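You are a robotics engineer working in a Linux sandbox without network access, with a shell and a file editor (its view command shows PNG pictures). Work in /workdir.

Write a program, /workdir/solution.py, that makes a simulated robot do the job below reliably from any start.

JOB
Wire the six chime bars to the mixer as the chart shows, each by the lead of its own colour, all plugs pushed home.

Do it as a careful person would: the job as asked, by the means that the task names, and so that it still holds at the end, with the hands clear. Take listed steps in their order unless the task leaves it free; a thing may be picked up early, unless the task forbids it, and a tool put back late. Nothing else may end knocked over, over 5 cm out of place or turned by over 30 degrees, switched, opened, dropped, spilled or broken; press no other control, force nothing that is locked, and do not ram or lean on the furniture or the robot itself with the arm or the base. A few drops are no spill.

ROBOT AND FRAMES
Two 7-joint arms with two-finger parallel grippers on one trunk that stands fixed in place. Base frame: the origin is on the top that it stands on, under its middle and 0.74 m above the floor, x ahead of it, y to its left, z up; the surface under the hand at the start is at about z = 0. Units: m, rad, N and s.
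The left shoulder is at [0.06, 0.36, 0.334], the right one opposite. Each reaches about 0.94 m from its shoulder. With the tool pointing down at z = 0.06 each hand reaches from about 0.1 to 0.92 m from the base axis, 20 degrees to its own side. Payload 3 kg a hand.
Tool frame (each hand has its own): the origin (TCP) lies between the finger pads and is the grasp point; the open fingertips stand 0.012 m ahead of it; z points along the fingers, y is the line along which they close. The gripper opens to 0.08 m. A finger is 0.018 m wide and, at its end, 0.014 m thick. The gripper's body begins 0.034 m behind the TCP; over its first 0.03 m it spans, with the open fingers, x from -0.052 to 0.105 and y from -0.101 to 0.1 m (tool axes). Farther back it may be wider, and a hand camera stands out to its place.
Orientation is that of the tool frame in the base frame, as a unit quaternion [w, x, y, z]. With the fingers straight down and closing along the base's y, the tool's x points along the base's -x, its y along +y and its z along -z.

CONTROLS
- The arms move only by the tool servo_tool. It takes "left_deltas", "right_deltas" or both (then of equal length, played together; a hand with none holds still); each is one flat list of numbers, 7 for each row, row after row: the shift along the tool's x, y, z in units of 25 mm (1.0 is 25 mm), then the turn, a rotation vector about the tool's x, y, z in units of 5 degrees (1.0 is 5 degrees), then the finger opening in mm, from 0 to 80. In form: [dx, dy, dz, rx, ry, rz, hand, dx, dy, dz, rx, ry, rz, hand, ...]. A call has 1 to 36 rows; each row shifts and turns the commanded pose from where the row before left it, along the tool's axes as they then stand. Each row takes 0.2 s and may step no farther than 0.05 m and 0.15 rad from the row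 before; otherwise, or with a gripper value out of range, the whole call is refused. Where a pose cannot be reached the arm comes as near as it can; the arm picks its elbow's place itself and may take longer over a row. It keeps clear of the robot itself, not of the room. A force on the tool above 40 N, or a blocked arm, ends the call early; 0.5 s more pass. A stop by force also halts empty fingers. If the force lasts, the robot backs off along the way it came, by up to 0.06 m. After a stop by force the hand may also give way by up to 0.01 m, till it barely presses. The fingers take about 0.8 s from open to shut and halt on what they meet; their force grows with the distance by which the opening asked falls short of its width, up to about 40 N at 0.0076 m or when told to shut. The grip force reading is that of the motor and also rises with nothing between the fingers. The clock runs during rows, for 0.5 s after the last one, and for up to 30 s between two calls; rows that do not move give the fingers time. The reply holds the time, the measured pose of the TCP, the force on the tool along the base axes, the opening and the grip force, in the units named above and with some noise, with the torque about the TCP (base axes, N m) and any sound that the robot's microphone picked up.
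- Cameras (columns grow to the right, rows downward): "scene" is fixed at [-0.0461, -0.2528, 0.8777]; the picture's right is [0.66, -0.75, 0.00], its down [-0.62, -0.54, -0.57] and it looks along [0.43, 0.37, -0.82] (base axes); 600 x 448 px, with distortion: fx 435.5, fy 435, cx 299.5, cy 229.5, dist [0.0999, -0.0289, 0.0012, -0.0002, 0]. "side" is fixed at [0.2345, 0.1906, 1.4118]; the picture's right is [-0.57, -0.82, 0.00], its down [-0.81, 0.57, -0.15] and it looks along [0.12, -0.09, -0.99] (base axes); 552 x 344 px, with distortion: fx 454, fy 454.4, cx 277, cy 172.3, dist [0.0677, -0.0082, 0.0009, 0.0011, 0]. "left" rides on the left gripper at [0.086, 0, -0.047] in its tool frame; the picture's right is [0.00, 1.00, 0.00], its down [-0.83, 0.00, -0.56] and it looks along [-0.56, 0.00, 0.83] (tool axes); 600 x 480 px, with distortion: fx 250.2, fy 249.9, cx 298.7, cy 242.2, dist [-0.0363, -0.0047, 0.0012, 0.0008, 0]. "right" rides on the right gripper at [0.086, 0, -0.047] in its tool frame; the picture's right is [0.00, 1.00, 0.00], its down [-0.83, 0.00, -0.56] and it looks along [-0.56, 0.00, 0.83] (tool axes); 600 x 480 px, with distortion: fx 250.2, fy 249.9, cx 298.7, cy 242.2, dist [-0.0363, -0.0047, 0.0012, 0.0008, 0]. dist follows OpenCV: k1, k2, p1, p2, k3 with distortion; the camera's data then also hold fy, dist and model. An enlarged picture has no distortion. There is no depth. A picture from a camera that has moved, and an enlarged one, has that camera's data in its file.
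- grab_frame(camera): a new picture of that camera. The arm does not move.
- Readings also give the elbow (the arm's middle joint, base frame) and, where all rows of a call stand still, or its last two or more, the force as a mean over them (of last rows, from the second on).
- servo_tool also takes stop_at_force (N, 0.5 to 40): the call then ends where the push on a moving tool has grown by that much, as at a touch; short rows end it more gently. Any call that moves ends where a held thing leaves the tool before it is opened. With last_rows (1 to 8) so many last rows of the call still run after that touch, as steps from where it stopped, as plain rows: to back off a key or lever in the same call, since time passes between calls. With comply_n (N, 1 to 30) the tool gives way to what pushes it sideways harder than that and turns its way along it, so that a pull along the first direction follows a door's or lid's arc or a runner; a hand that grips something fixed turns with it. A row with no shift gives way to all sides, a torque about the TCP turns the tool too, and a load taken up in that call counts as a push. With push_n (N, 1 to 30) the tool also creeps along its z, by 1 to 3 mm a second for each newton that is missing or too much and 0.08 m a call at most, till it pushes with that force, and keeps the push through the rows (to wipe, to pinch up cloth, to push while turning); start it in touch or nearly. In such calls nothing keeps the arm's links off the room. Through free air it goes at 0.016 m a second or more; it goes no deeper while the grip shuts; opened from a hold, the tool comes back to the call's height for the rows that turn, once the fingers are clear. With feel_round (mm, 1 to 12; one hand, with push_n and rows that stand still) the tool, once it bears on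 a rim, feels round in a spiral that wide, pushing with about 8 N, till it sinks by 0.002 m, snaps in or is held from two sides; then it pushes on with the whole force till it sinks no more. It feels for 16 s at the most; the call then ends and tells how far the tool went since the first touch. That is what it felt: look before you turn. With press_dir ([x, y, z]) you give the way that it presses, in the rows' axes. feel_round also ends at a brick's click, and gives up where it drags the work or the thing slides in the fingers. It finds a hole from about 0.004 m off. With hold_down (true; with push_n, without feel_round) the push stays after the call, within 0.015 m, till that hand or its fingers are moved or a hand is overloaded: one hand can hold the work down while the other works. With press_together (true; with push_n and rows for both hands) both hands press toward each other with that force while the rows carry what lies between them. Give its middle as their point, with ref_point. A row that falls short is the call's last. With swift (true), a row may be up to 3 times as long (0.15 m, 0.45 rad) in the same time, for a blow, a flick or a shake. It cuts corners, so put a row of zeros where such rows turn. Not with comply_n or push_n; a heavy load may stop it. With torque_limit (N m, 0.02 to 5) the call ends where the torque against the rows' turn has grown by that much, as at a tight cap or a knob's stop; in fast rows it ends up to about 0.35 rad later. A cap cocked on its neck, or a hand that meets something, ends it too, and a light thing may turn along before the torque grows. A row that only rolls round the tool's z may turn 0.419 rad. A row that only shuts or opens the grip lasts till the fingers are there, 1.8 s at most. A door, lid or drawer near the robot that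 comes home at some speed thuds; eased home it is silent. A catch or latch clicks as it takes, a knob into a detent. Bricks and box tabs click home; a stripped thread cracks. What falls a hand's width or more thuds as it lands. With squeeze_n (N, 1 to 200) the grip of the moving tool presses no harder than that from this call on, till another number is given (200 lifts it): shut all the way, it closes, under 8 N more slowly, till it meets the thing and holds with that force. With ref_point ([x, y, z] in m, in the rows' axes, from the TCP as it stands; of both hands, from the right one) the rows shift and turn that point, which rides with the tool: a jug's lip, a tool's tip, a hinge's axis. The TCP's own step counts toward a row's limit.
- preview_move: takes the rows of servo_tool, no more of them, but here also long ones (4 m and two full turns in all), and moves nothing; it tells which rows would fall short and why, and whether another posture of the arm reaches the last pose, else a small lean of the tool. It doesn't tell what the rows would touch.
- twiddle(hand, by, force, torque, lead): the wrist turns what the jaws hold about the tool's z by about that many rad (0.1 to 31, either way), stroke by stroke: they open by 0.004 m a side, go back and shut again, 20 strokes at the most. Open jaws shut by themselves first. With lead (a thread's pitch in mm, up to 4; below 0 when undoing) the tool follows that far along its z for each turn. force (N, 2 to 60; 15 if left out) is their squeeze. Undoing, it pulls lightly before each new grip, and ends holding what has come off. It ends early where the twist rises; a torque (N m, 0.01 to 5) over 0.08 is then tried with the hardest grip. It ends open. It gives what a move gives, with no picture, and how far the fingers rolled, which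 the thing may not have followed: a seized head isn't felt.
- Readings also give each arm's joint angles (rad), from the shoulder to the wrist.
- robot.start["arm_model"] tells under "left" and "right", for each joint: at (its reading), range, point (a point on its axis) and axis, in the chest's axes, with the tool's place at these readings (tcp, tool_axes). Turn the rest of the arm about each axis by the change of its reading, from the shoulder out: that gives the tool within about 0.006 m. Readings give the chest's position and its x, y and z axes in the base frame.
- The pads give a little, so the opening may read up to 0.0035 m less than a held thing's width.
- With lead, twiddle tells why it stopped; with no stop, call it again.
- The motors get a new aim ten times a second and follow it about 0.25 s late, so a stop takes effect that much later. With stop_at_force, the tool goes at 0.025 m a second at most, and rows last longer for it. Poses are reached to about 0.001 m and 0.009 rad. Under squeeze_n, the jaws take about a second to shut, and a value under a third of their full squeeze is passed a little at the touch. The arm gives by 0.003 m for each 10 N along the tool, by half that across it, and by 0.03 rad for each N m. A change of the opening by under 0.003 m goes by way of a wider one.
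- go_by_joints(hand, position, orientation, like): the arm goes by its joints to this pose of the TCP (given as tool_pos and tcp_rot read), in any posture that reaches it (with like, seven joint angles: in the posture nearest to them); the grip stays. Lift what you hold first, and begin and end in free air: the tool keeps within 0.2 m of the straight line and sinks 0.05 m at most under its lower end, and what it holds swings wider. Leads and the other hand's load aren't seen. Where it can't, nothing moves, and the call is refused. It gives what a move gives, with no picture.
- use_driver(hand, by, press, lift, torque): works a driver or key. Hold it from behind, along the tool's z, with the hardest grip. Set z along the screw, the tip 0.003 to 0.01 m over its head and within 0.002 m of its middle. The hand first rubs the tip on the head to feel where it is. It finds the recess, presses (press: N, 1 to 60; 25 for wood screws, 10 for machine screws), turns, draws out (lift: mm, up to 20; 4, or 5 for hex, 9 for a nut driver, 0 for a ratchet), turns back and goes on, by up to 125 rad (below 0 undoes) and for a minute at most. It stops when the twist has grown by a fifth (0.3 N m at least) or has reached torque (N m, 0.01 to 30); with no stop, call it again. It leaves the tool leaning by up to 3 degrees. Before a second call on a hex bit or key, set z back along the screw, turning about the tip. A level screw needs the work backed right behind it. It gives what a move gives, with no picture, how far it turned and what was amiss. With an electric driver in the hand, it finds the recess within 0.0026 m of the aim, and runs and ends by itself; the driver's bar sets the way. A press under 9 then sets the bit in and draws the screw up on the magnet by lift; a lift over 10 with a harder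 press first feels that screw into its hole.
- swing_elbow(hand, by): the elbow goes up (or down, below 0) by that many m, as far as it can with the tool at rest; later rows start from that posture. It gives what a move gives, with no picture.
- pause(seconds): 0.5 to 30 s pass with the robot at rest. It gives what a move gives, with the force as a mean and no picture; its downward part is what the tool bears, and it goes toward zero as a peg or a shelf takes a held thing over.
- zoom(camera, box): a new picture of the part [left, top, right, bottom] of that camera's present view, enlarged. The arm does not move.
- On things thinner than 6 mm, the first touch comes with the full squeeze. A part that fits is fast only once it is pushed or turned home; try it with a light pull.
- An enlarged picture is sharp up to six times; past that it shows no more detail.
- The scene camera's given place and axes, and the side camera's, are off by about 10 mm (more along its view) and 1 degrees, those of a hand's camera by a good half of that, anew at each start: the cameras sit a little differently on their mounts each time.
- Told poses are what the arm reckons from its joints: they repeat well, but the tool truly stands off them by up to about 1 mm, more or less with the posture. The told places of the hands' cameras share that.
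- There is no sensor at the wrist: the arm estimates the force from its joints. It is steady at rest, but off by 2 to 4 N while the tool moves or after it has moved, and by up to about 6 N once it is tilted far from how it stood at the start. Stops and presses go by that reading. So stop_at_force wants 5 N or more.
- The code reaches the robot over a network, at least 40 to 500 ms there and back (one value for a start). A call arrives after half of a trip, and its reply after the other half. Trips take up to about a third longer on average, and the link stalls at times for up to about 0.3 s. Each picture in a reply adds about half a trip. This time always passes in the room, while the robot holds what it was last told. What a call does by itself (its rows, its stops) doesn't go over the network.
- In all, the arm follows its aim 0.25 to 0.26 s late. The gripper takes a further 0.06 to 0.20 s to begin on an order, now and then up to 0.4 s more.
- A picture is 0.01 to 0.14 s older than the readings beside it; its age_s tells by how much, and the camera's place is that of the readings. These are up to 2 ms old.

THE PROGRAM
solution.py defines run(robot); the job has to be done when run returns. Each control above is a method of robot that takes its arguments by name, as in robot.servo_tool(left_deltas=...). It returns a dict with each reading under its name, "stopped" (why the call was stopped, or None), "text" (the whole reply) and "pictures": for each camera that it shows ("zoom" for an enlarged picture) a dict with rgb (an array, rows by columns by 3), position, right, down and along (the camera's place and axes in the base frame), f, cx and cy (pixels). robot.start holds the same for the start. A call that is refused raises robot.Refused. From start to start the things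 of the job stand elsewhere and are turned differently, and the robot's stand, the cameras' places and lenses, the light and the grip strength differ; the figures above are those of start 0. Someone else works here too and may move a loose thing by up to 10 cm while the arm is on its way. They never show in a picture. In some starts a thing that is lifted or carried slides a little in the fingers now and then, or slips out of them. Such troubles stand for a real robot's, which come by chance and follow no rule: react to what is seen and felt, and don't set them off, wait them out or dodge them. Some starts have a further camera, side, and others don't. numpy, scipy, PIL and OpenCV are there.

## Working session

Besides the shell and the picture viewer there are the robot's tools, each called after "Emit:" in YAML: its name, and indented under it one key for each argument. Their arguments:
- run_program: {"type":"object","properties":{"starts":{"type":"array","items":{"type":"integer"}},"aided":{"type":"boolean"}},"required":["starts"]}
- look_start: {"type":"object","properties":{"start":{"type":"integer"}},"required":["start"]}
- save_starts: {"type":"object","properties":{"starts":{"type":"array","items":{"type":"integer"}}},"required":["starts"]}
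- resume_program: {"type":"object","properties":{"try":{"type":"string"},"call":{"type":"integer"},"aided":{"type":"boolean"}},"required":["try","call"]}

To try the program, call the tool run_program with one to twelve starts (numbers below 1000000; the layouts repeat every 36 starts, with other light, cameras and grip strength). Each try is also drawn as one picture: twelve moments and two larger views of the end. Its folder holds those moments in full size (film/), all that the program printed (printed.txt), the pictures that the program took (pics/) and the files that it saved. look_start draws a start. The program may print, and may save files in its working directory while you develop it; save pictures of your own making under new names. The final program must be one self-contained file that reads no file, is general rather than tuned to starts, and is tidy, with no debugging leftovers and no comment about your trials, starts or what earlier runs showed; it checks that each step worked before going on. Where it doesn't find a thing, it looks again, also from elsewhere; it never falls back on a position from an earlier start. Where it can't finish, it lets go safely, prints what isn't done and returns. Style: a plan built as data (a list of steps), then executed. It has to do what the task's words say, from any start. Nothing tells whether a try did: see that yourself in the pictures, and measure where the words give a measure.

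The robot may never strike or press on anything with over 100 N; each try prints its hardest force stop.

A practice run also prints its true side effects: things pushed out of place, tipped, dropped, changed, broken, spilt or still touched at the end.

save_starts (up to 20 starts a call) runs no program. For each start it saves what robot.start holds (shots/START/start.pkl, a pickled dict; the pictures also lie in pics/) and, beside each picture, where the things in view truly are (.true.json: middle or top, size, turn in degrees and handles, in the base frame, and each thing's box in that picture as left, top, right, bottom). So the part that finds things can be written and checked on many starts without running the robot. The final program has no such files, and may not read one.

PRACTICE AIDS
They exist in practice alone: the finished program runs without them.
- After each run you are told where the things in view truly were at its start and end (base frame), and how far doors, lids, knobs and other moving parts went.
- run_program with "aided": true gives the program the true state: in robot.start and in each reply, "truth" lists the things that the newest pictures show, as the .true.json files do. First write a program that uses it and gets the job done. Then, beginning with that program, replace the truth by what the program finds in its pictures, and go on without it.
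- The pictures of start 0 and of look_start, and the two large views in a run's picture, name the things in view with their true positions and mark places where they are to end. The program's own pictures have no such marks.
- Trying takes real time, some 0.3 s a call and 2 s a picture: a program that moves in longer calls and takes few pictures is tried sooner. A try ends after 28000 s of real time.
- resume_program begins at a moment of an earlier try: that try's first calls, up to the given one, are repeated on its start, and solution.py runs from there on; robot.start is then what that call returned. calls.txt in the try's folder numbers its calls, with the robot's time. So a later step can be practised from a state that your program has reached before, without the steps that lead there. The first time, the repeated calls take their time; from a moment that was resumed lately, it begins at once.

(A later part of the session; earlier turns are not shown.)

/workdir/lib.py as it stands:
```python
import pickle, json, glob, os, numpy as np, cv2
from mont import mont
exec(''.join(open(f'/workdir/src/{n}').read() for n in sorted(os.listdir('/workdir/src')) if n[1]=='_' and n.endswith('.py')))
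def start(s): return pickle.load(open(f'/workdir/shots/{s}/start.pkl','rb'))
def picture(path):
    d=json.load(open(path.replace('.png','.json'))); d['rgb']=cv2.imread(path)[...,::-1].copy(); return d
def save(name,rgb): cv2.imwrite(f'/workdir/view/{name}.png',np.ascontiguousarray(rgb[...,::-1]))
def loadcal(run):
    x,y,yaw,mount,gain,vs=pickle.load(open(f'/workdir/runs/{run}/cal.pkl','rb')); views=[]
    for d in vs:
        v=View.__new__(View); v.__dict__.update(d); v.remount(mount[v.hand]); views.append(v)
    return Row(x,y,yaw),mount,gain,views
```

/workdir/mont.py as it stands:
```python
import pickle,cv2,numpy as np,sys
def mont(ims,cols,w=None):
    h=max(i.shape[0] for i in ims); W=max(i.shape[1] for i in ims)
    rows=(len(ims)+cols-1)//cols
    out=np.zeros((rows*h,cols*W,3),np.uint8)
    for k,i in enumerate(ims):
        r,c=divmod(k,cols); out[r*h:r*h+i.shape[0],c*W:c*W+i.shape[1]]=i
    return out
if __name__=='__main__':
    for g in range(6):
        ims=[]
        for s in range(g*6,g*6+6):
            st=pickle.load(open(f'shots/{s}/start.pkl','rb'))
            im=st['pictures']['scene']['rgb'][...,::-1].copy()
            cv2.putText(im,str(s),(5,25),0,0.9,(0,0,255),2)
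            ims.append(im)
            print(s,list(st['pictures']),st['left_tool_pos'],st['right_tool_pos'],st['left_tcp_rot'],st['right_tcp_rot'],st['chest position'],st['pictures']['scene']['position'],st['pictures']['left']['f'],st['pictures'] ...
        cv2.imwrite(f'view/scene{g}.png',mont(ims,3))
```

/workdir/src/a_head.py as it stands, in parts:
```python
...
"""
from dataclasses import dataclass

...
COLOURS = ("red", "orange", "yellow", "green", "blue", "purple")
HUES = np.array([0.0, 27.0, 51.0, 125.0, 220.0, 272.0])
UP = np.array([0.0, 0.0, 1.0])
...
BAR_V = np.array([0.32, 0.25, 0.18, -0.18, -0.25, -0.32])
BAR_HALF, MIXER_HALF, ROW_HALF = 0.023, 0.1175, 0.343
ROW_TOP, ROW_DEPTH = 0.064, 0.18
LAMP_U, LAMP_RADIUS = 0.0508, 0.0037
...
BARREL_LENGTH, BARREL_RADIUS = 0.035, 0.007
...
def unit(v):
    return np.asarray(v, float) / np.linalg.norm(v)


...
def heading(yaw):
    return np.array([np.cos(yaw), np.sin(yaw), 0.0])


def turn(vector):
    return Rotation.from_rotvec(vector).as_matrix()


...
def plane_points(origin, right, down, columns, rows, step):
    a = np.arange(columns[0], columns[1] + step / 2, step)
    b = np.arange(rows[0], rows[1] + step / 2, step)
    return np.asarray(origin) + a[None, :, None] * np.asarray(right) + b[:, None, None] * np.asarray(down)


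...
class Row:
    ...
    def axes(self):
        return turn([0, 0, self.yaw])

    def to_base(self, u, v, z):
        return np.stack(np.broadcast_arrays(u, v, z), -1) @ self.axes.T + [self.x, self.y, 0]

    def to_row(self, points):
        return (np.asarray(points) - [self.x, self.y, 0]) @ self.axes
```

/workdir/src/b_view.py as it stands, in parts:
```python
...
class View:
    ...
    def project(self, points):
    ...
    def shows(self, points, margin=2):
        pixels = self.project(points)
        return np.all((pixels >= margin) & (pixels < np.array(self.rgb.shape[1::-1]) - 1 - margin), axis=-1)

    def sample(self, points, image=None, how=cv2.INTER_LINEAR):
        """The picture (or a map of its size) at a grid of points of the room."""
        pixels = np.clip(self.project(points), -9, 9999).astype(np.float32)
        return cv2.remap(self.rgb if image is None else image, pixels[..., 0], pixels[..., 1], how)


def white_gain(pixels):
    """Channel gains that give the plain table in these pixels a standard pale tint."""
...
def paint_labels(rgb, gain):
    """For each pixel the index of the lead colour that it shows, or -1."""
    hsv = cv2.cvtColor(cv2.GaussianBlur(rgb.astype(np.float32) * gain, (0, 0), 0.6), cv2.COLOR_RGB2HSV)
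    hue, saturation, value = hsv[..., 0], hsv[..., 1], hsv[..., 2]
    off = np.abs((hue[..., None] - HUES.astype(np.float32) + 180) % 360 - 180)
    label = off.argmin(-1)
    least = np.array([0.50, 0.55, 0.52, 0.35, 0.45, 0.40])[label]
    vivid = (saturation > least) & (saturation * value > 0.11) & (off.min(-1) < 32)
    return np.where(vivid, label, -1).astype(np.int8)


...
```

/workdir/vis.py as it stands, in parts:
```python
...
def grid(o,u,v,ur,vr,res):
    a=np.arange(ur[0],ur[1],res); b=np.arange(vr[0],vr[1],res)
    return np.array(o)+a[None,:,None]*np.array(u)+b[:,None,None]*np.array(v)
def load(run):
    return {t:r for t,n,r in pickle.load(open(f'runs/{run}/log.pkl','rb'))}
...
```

View /workdir/view/a.png

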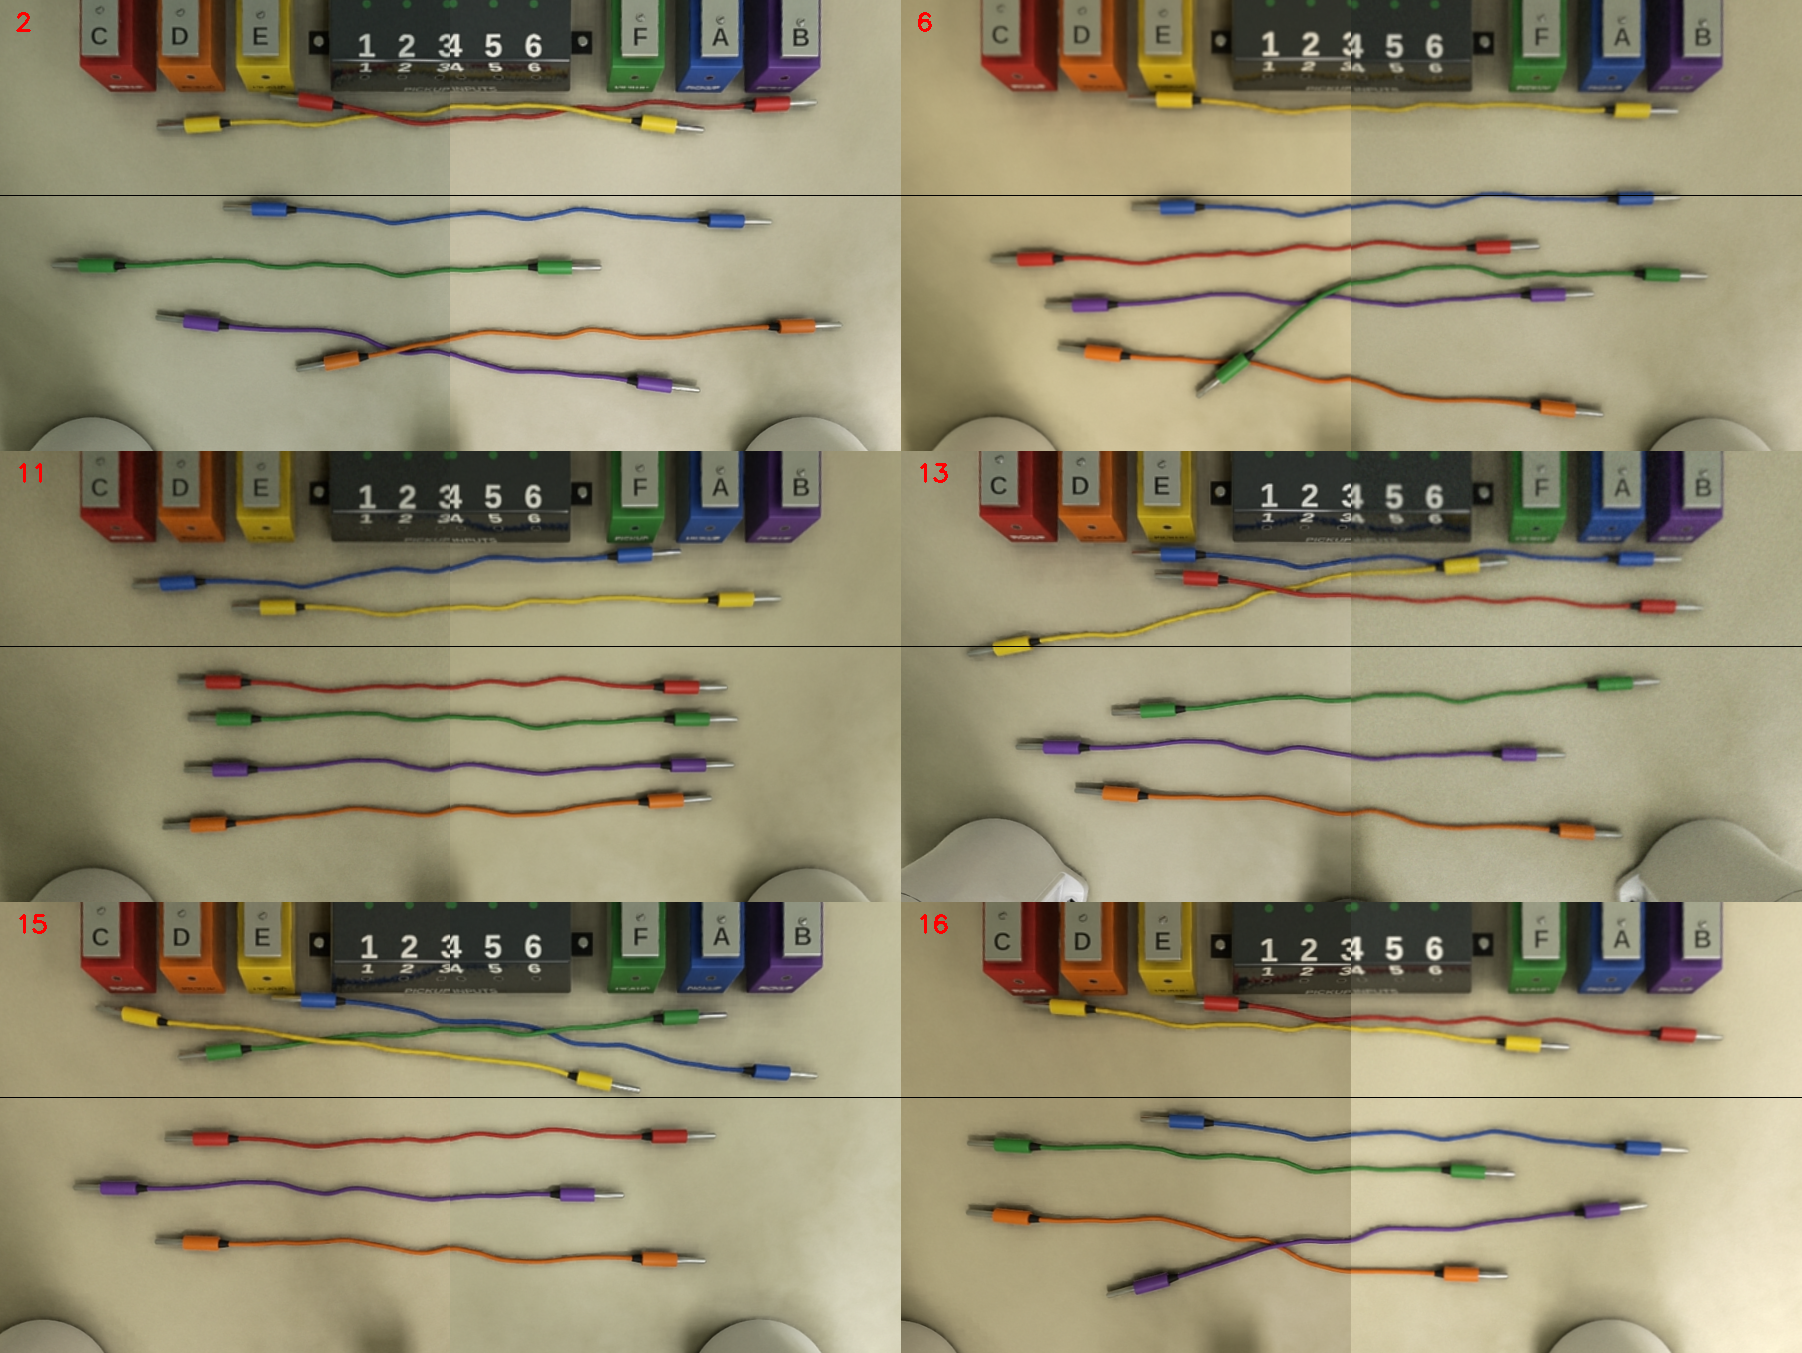

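View /workdir/view/b.png

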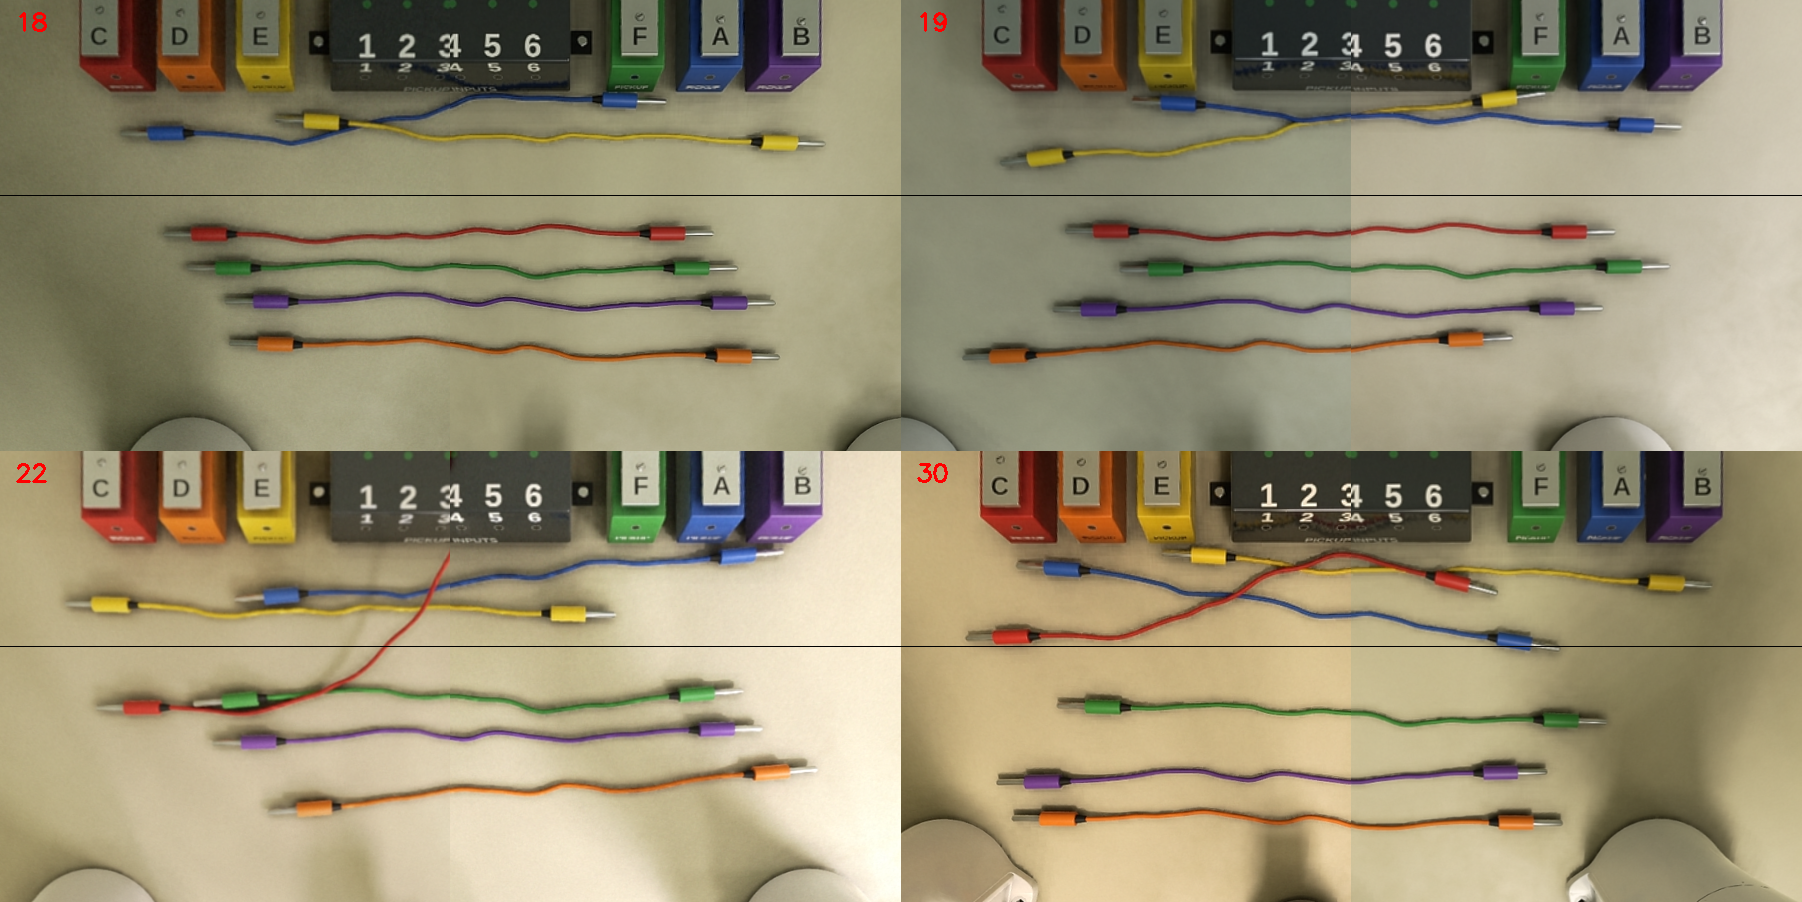

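```bash
cd /workdir && cat >> lib.py <<'E'
pal=np.array([[255,0,0],[255,128,0],[255,255,0],[0,200,0],[0,80,255],[190,0,255],[0,0,0]],np.uint8)
E
python3 - <<'E'
from lib import *
ims=[]
for s in (2,6,13,16,19,30):
    row,mount,gain,views=loadcal(f'008_start{s}')
    for v in (views[2],views[4]):
        ims.append(pal[paint_labels(v.rgb,white_gain(v.rgb))])
save('a',cv2.resize(mont(ims,4),None,fx=0.8,fy=0.8,interpolation=cv2.INTER_AREA))
E
```

```text
(no output)
```

View /workdir/view/a.png

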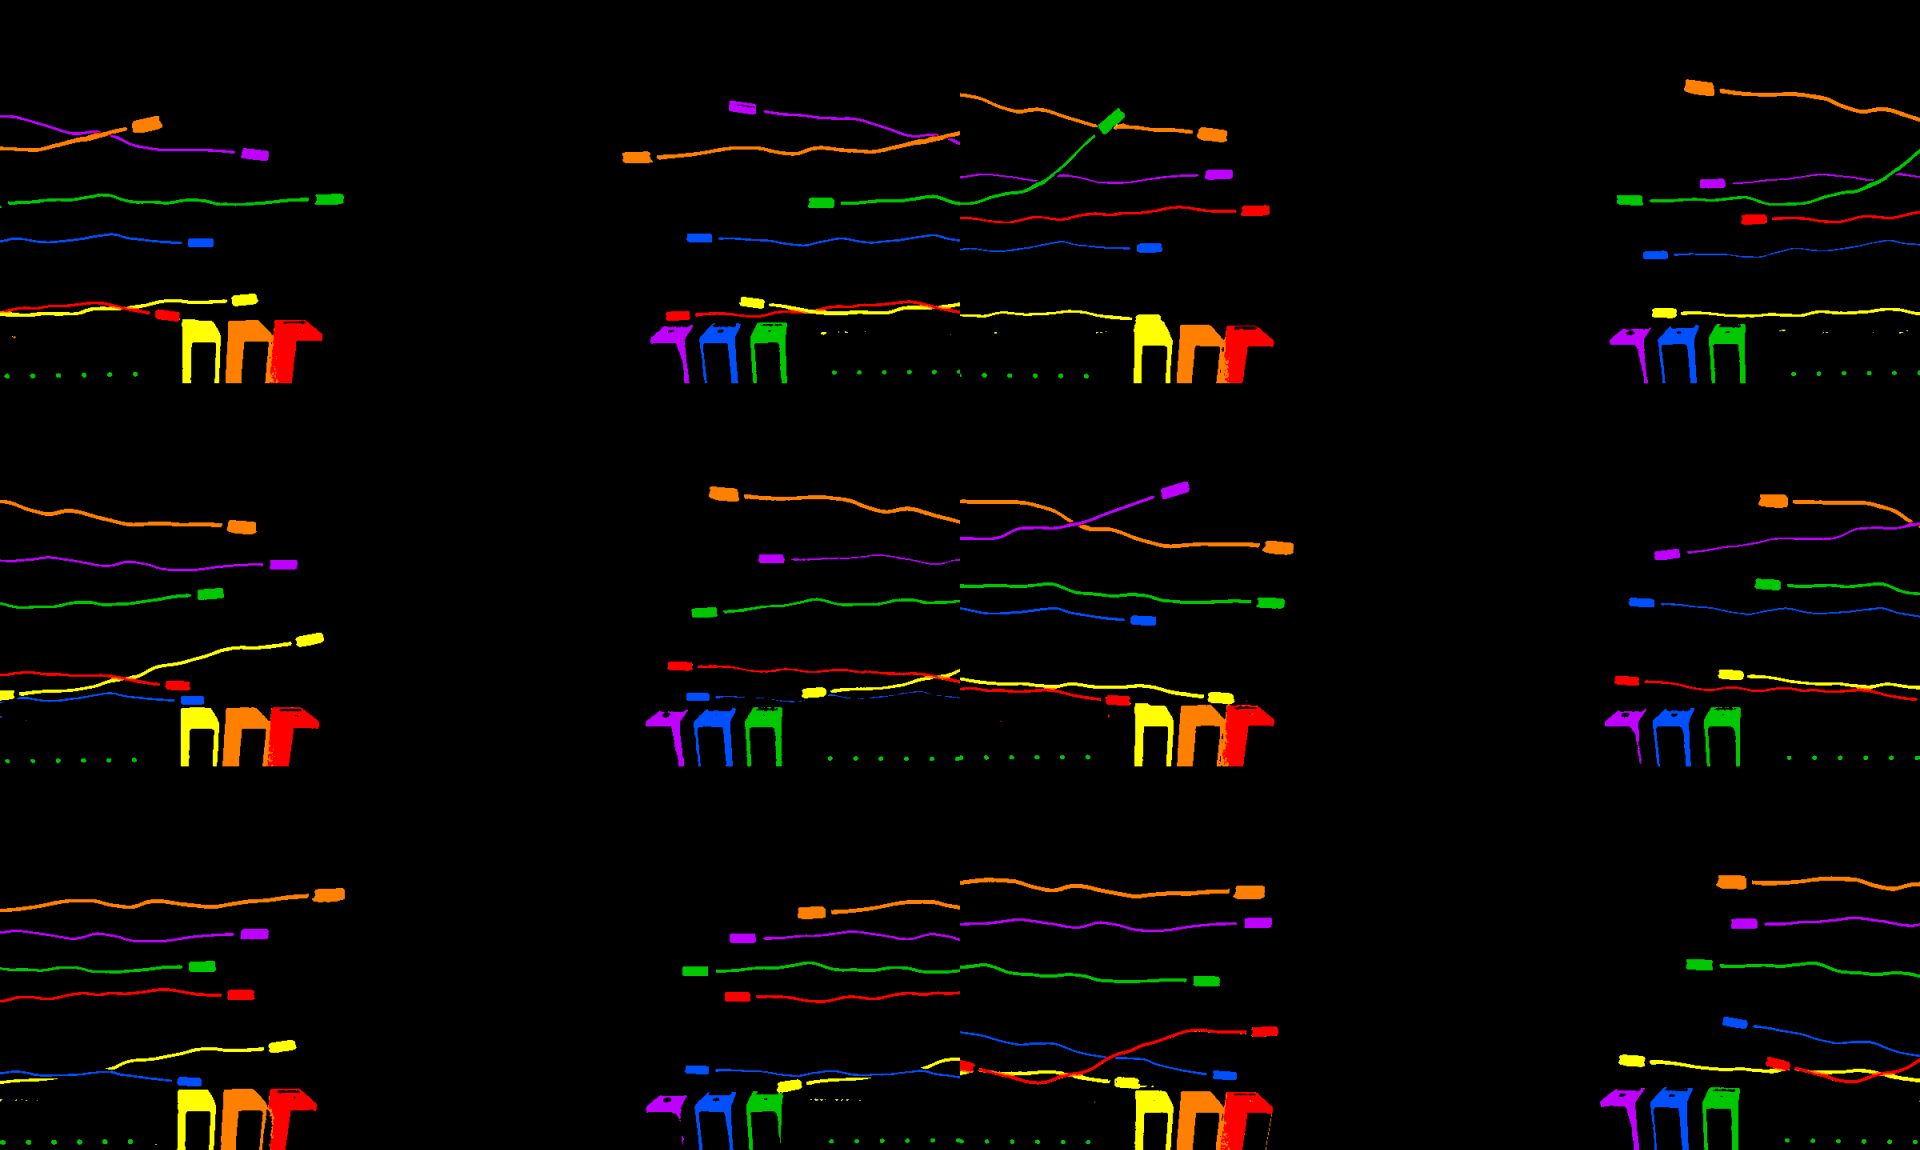

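```bash
cd /workdir && python3 - <<'E'
from lib import *
import matplotlib; matplotlib.use('Agg')
E
python3 - <<'E'
from lib import *
H=np.zeros((360,100))
for s in (2,6,11,13,15,16,18,19,22,24,30):
    row,mount,gain,views=loadcal(f'008_start{s}')
    for v in views:
        if v.dist.any(): continue
        g=white_gain(v.rgb)
        P=plane_points(row.to_base(0,0,0.005),-row.axes[:,1],-row.axes[:,0],(-0.45,0.45),(0.003,0.45),0.001)
        im=v.sample(P).astype(np.float32)*g; ok=v.shows(P)
        hsv=cv2.cvtColor(cv2.GaussianBlur(im,(0,0),0.6),cv2.COLOR_RGB2HSV)[ok]
        hsv=hsv[hsv[:,1]*hsv[:,2]>0.06]
        H+=np.histogram2d((hsv[:,0]+30)%360,hsv[:,1],bins=(360,100),range=((0,360),(0,1)))[0]
    print(s,[np.round(white_gain(v.rgb)*255,2) for v in views[1::3]])
im=cv2.applyColorMap((np.log1p(H.T[::-1])/np.log(2000)*255).clip(0,255).astype(np.uint8),cv2.COLORMAP_JET)
im=cv2.resize(im,None,fx=4,fy=5,interpolation=cv2.INTER_NEAREST)
for h in range(-30,330,30): cv2.putText(im,str(h),((h+30)*4,15),0,0.5,(255,255,255),1); cv2.line(im,((h+30)*4,0),((h+30)*4,500),(200,200,200),1)
for k in range(1,10): cv2.line(im,(0,k*50),(1440,k*50),(120,120,120),1)
cv2.imwrite('view/a.png',im)
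E
```

```text
2 [array([1.22, 1.18, 1.2 ], dtype=float32), array([0.96, 0.95, 0.97], dtype=float32)]
6 [array([0.88, 0.92, 1.02], dtype=float32), array([1.04, 1.04, 1.13], dtype=float32)]
11 [array([1.22, 1.22, 1.35], dtype=float32), array([1.08, 1.09, 1.2 ], dtype=float32)]
13 [array([0.87, 0.88, 0.88], dtype=float32), array([1.06, 1.05, 1.1 ], dtype=float32)]
15 [array([0.93, 0.95, 1.03], dtype=float32), array([1.01, 1.  , 1.07], dtype=float32)]
16 [array([0.96, 0.99, 1.1 ], dtype=float32), array([0.87, 0.88, 0.93], dtype=float32)]
18 [array([1.03, 1.03, 1.12], dtype=float32), array([1.11, 1.11, 1.22], dtype=float32)]
19 [array([1.15, 1.12, 1.11], dtype=float32), array([0.99, 1.  , 1.01], dtype=float32)]
22 [array([0.87, 0.91, 0.97], dtype=float32), array([0.84, 0.86, 0.87], dtype=float32)]
24 [array([0.95, 0.93, 0.91], dtype=float32), array([0.93, 0.94, 0.88], dtype=float32)]
30 [array([0.87, 0.95, 1.11], dtype=float32), array([1.01, 1.05, 1.22], dtype=float32)]Traceback (most recent call last):
  File "<stdin>", line 2, in <module>
ModuleNotFoundError: No module named 'matplotlib'
```

View /workdir/view/a.png

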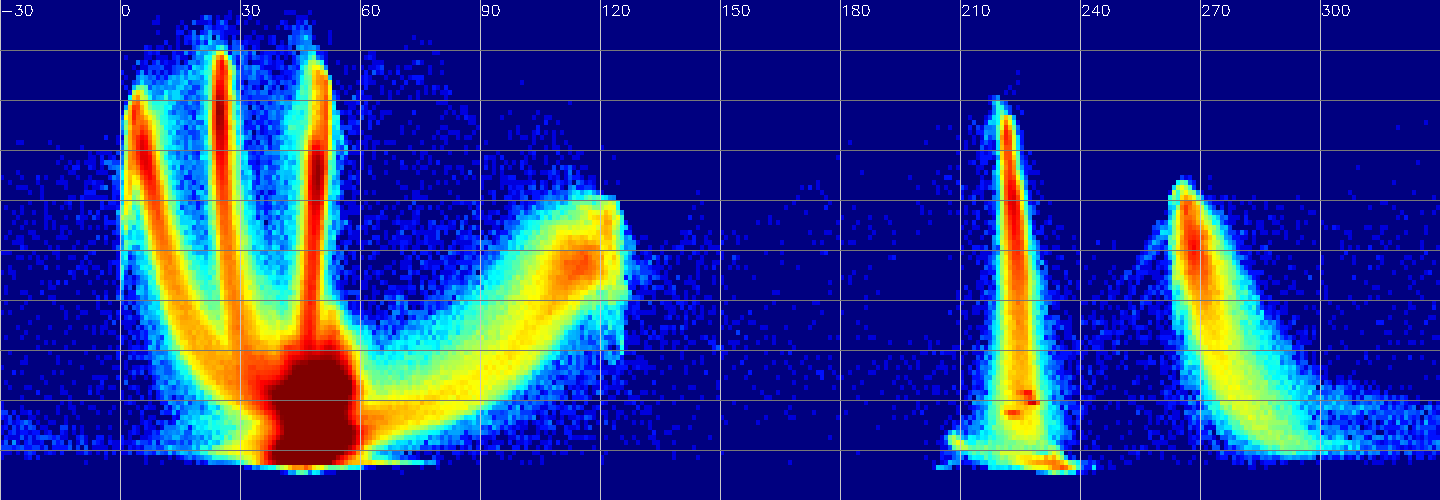

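```bash
cd /workdir && python3 - <<'E'
s=open('src/a_head.py').read()
s=s.replace("HUES = np.array([0.0, 27.0, 51.0, 125.0, 220.0, 272.0])","HUES = np.array([9.0, 27.0, 50.0, 115.0, 223.0, 272.0])\nSATURATIONS = np.array([0.48, 0.56, 0.52, 0.30, 0.28, 0.23])")
s=s.replace("ROW_TOP, ROW_DEPTH = 0.064, 0.18","ROW_TOP, ROW_DEPTH, MIXER_DEPTH = 0.064, 0.18, 0.097")
open('src/a_head.py','w').write(s)
s=open('src/b_view.py').read()
s=s.replace("""    least = np.array([0.50, 0.55, 0.52, 0.35, 0.45, 0.40])[label]
    vivid = (saturation > least) & (saturation * value > 0.11) & (off.min(-1) < 32)
""","""    vivid = (saturation > SATURATIONS[label]) & (saturation * value > 0.09) & (off.min(-1) < 30)
""")
open('src/b_view.py','w').write(s)
E
cat > src/e_leads.py <<'E'


# ---------------------------------------------------------------- the leads

@dataclass
class Plug:
    """A plug by the middle of its barrel and the direction of its pin."""
    colour: int
    centre: np.ndarray
    axis: np.ndarray
    score: float = 1.0

    @property
    def yaw(self):
        return float(np.arctan2(self.axis[1], self.axis[0]))

    @property
    def rise(self):
        return float(np.arcsin(self.axis[2]))

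    def point(self, ahead):
        return self.centre + np.multiply.outer(ahead, self.axis)


def silhouette(view, points, grow):
    """Mask of the pixels that a convex body with these corners covers."""
    mask = np.zeros(view.rgb.shape[:2], np.uint8)
    hull = cv2.convexHull(np.clip(view.project(np.reshape(points, (-1, 3))), -9999, 9999).round().astype(np.int32))
    cv2.fillConvexPoly(mask, hull, 1)
    cv2.polylines(mask, [hull], True, 1, 2 * grow + 1)
    return mask > 0


def lead_labels(view, gain, row):
    """Colour labels of a view without the painted bars."""
    labels = paint_labels(view.rgb, gain)
    for k, v in enumerate(BAR_V):
        box = row.to_base(*np.meshgrid([0, ROW_DEPTH], [v - BAR_HALF, v + BAR_HALF], [0, 0.056]))
        labels[silhouette(view, box, 2) & (labels == k)] = -1
    return labels


def barrel_template(angle):
    """Masks of a barrel seen from above and of the strips beside it, on a millimetre grid."""
    j, i = np.mgrid[-24:25, -24:25]
    along, across = np.abs(j * np.cos(angle) + i * np.sin(angle)), np.abs(i * np.cos(angle) - j * np.sin(angle))
    body = np.clip(18 - along, 0, 1) * np.clip(7 - across, 0, 1)
    beside = np.clip(18 - along, 0, 1) * np.clip(across - 8.5, 0, 1) * np.clip(13.5 - across, 0, 1)
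    return (body / body.sum()).astype(np.float32), (beside / beside.sum()).astype(np.float32)


class Table:
    """The leads as some views show them, on a millimetre grid of the row's frame (rows u, columns v)."""
    STEP = 0.001
    ANGLES = np.radians(np.arange(0, 180, 5))
    TEMPLATES = [barrel_template(angle) for angle in ANGLES]

    def __init__(self, row, views, gain, us, vs, level=None):
        self.row, self.corner = row, np.array([us[0], vs[0]])
        u, v = np.meshgrid(np.arange(*us, self.STEP), np.arange(*vs, self.STEP), indexing="ij")
        on_row = (u > 0.004) & (np.abs(v) < ROW_HALF + 0.04)
        self.height = np.where(on_row, ROW_TOP + BARREL_RADIUS, 0.006) if level is None else np.full(u.shape, level)
        points = row.to_base(u, v, self.height)
        self.labels = np.full(u.shape, -1, np.int8)
        self.bright = np.zeros(u.shape, np.float32)
        self.seen = np.zeros(u.shape, bool)
        for view in views:
            fresh = view.shows(points) & ~self.seen
            self.labels[fresh] = view.sample(points, lead_labels(view, gain, row), cv2.INTER_NEAREST)[fresh]
            self.bright[fresh] = (view.sample(points) * gain).max(2)[fresh]
            self.seen |= fresh
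        self.plugs = [plug for colour in range(6) for plug in self.find_plugs(colour)]

    def cells(self, points):
        cells = ((self.row.to_row(points)[..., :2] - self.corner) / self.STEP).round().astype(int)
        return cells[..., 0].clip(0, self.seen.shape[0] - 1), cells[..., 1].clip(0, self.seen.shape[1] - 1)

    def place(self, j, i):
        u, v = self.corner + self.STEP * np.array([j, i])
        return self.row.to_base(u, v, self.height[int(round(j)), int(round(i))] + 0.001)

    def find_plugs(self, colour):
        """The barrels of a colour, the best fitting first."""
        own = np.pad(self.labels == colour, 50).astype(np.float32)
        hidden = np.pad((self.labels >= 0) & (self.labels != colour), 50).astype(np.float32)
        thick = cv2.blur(own, (11, 11)) > 0.72
        plugs = []
        for j, i in cv2.connectedComponentsWithStats(thick.astype(np.uint8))[3][1:, ::-1].round().astype(int):
            part = np.s_[j - 40:j + 41, i - 40:i + 41]
            scores = np.array([cv2.matchTemplate(own[part] + 0.6 * hidden[part], body, cv2.TM_CCORR)
                               - 0.7 * cv2.matchTemplate(own[part], beside, cv2.TM_CCORR) for body, beside in self.TEMPLATES])
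            weights = np.clip(scores - scores.max() + 0.03, 0, None)
            k, dj, di = np.nonzero(weights)
            weights = weights[k, dj, di]
            angle = np.angle(np.sum(weights * np.exp(2j * self.ANGLES[k]))) / 2
            at = np.array([j - 66 + np.average(dj, weights=weights), i - 66 + np.average(di, weights=weights)])
            if scores.max() > 0.6 and np.all((at >= 0) & (at < np.array(self.seen.shape) - 1)):
                plug = Plug(colour, self.place(*at), heading(self.row.yaw + angle), float(scores.max()))
                plugs.append(max((plug, replace(plug, axis=-plug.axis)), key=self.tail_score))
        plugs.sort(key=lambda plug: plug.centre[2] * 4 - plug.score)
        return [p for n, p in enumerate(plugs) if all(np.linalg.norm(p.centre - q.centre) > 0.016 for q in plugs[:n])]

    def strip(self, plug, ahead, aside):
        """The cells of a rectangle that is laid out along a plug."""
        along = heading(plug.yaw)
        return self.cells(plane_points(plug.centre, along, np.cross(UP, along), ahead, aside, self.STEP))

    def tail_score(self, plug):
        """How much the rear end of a barrel looks like one: a black sleeve, then its cable."""
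        sleeve = self.strip(plug, (-0.026, -0.019), (-0.003, 0.003))
        dark = np.clip((0.4 - self.bright[sleeve]) / 0.2, 0, 1) * self.seen[sleeve] * (self.labels[sleeve] < 0)
        cable = self.labels[self.strip(plug, (-0.046, -0.030), (-0.005, 0.005))] == plug.colour
        return dark.mean() + cable.any(0).mean()


def barrel_outline(plug, view):
    """Points of the barrel's outline in a view, as (ahead, angle, tangent), in the frame that is given with them."""
    sight = view.at - plug.centre
    ahead = sight @ plug.axis
    toward = unit(sight - ahead * plug.axis)
    edge = np.arccos(min(0.99, BARREL_RADIUS / (sight @ toward)))
    half = BARREL_LENGTH / 2
    marks = [(s, side * edge, 0) for side in (-1, 1) for s in np.linspace(-half, half, 14)[1:-1]]
    for end in (-half, half):
        arc = np.linspace(edge, 2 * np.pi - edge, 13) if ahead / end > 1 else np.linspace(-edge, edge, 13)
        marks += [(end, angle, 1) for angle in arc[1:-1]]
    s, angle, on_rim = np.array(marks).T
    radial = np.outer(np.cos(angle), toward) + np.outer(np.sin(angle), np.cross(plug.axis, toward))
    tangents = np.where(on_rim[:, None] > 0, np.cross(plug.axis, radial), plug.axis)
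    return plug.point(s) + BARREL_RADIUS * radial, tangents


def paint_share(rgb, gain, colour):
    """How much of a lead colour each pixel holds: about 1 on the barrel, about 0 elsewhere."""
    hsv = cv2.cvtColor(cv2.GaussianBlur(rgb.astype(np.float32) * gain, (0, 0), 1.0), cv2.COLOR_RGB2HSV)
    off = np.abs((hsv[..., 0] - HUES[colour] + 180) % 360 - 180)
    near = np.clip((17 if colour < 3 else 45) - off, 0, 6) / 6
    vivid = np.clip((hsv[..., 1] - SATURATIONS[colour]) / 0.3 + 0.4, 0, 1)
    return (near * vivid * np.clip(hsv[..., 1] * hsv[..., 2] / 0.06 - 1, 0, 1)).astype(np.float32)


def outline_edges(plug, view, share, reach):
    """Outline points of the barrel, with the picture's nearest colour edges and their normals."""
    points, tangents = barrel_outline(plug, view)
    pixels = view.project(points)
    normals = (view.project(points + 1e-4 * tangents) - pixels) @ [[0, 1], [-1, 0]]
    normals *= (np.sign(np.sum(normals * (pixels - view.project(plug.centre)), 1)) / np.linalg.norm(normals, axis=1))[:, None]
    scale = view.focal[0] / np.linalg.norm(plug.centre - view.at)
    offsets = np.arange(-reach - 0.002, reach + 0.002, 0.0001)
    probes = (pixels[:, None] + normals[:, None] * offsets[:, None] * scale).astype(np.float32)
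    profile = cv2.remap(share, probes[..., 0], probes[..., 1], cv2.INTER_LINEAR)
    drop = ndimage.correlate1d(profile, np.r_[np.ones(12), 0, -np.ones(12)] / 12, axis=1, mode="nearest")[:, 20:-20]
    best = (drop * (1 - 0.3 * (offsets[20:-20] / reach) ** 2)).argmax(1)
    found = (drop[np.arange(len(best)), best] > 0.3) & view.shows(points)
    edges = pixels + normals * (offsets[20:-20][best] * scale)[:, None]
    return points[found], edges[found], normals[found] / scale, len(points)


def fit_barrel(plug, views, gain, spread, prior=None):
    """The plug whose barrel best fits the colour edges of the views; its score is the share of the outline found.

    spread gives the likely errors of the prior: ahead, aside, up, in yaw and in rise."""
    prior = prior or plug
    shares = [paint_share(view.rgb, gain, plug.colour) for view in views]
    aside = unit(np.cross(UP, prior.axis))
    frame = np.array([prior.axis, aside, np.cross(prior.axis, aside)])

    def posed(x):
        return prior.centre + x[:3] @ frame, turn(x[3] * frame[2] - x[4] * frame[1])

    x = np.r_[frame @ (plug.centre - prior.centre), np.arcsin(frame[1:] @ plug.axis)]
    for reach in (0.005, 0.003, 0.002, 0.0012):
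        centre, spin = posed(x)
        plug = replace(plug, centre=centre, axis=spin @ prior.axis)
        edges = [outline_edges(plug, view, share, reach) for view, share in zip(views, shares)]

        def errors(x):
            new_centre, new_spin = posed(x)
            return np.concatenate([np.sum((view.project((points - centre) @ spin @ new_spin.T + new_centre) - pixels) * normals, 1)
                                   for view, (points, pixels, normals, _) in zip(views, edges)])

        x = least_squares(lambda x: np.r_[errors(x) / (reach / 4), 0.5 * x / spread], x, x_scale=spread, loss="cauchy").x
    centre, spin = posed(x)
    return Plug(plug.colour, centre, spin @ prior.axis, float(np.sum(np.abs(errors(x)) < 0.0007) / sum(e[3] for e in edges)))
E
sed -i 's/^from dataclasses import dataclass$/from dataclasses import dataclass, replace/' src/a_head.py
cat >> lib.py <<'E'
def draw_table(t,extra=()):
    im=(np.clip(t.bright,0,1)*200).astype(np.uint8)[...,None].repeat(3,2); m=t.labels>=0; im[m]=pal[t.labels][m]
    im=np.ascontiguousarray(im)
    for p in t.plugs:
        j,i=t.cells(p.point(np.array([-0.0175,0.0475]))); cv2.arrowedLine(im,(int(i[0]),int(j[0])),(int(i[1]),int(j[1])),(255,255,255),1,tipLength=0.15)
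    for a,b in extra:
        j,i=t.cells(np.array([a,b])); cv2.arrowedLine(im,(int(i[0]),int(j[0])),(int(i[1]),int(j[1])),(0,255,255),2,tipLength=0.1)
    return im[::-1,::-1].copy()
def truth_plugs(s):
    out={}
    for f in glob.glob(f'/workdir/shots/{s%36}/pics/*.true.json'):
        for t in json.load(open(f))['things']:
            if 'plug' in t['name']: out[tuple(t['centre'])]=COLOURS.index(t['name'].split()[0])
    return out
E
python3 - <<'E'
from lib import *
import time
ims=[]
for s in (2,6,11,13,15,16,18,19,22,24,30):
    row,mount,gain,views=loadcal(f'008_start{s}')
    for vs in (views[1:3],views[4:6]):
        t0=time.time(); t=Table(row,vs,white_gain(vs[0].rgb),(-0.42,0.11),(-0.5,0.5)); dt=time.time()-t0
        errs=[min(np.linalg.norm(p.point(0.0105)-c) for p in t.plugs if p.colour==k) for c,k in truth_plugs(s).items()]
        print(s,len(t.plugs),round(dt,2),np.round(np.array(errs)*1000,1),round(min(p.score for p in t.plugs),2),round(min(t.tail_score(p)-t.tail_score(replace(p,axis=-p.axis)) for p in t.plugs),2))
    if s in (6,13,22,30): ims.append(draw_table(t))
save('a',mont(ims,2))
E
```

```text
2 12 0.71 [1.1 4.5 0.7 5.1 0.5 2.5 3.1 1.8 5.5 0.6] 0.95 1.75
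2 12 0.67 [3.2 1.9 1.8 2.8 3.1 1.  1.3 5.6 2.7 1.9] 0.95 1.71
6 12 0.67 [1.9 2.9 1.3 3.6 3.1 4.8 5.1 3.2 6.3 1.1] 0.8 1.39
6 12 0.68 [2.9 1.9 3.3 1.9 2.  2.9 3.3 6.6 3.9 1.9] 0.85 1.37
11 12 0.67 [1.5 2.1 1.7 2.3 0.8 2.4 3.  1.4 3.7 1.1] 0.98 1.53
11 12 0.66 [3.5 0.8 3.3 0.8 2.6 1.5 1.4 3.3 1.8 3.2] 0.98 1.64
13 12 0.66 [1.7 5.1 0.6 4.2 1.  3.8 4.6 0.7 5.6 0.7] 0.98 1.67
13 12 0.66 [1.  2.7 2.3 1.8 2.1 1.2 2.2 2.3 2.6 1.3] 0.97 1.61
15 12 0.67 [0.8 3.3 0.9 3.  2.  2.4 4.8 0.7 5.4 0.4] 0.92 1.65
15 12 0.65 [1.8 2.3 2.1 1.8 1.8 1.2 2.7 2.5 3.9 1.7] 0.95 1.53
16 12 0.65 [1.4 5.1 0.6 3.5 1.2 3.2 3.5 0.9 6.5 0.9] 0.92 1.61
16 12 0.66 [1.1 1.8 2.9 0.8 3.2 0.6 0.5 4.  2.  2.8] 0.95 1.49
18 12 0.7 [0.8 3.6 0.6 3.9 0.8 3.4 4.2 1.2 3.2 1.2] 0.98 1.58
18 12 0.75 [3.1 1.8 2.  2.  2.1 1.9 2.  3.3 0.9 3.3] 0.98 1.74
19 13 0.71 [1.8 3.4 2.4 2.2 1.  3.5 4.3 1.5 5.7 1.1] 0.63 0.45
19 12 0.68 [2.3 2.1 3.3 0.4 1.8 0.9 2.7 2.4 3.3 1.7] 0.97 1.54
22 12 0.71 [ 0.3 15.7  2.2  3.4  1.   2.2  4.   0.7  5.   0.9] 0.68 0.99
22 12 0.7 [ 1.4 18.7  1.3  2.3  2.2  0.8  2.6  2.9  3.   1.9] 0.67 0.47
24 14 0.74 [0.6 4.  1.8 3.6 1.4 4.2 5.1 0.5 6.3 1.8] 0.65 0.34
24 12 0.72 [3.  2.2 3.8 2.6 2.5 3.  3.1 3.8 3.3 1.3] 0.96 1.58
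30 13 0.73 [2.  2.3 1.2 4.4 0.4 4.1 4.6 1.8 4.  2.1] 0.67 0.32
30 12 0.74 [4.  0.4 2.8 0.9 2.5 1.5 1.7 3.7 1.7 4.2] 0.97 1.56
```

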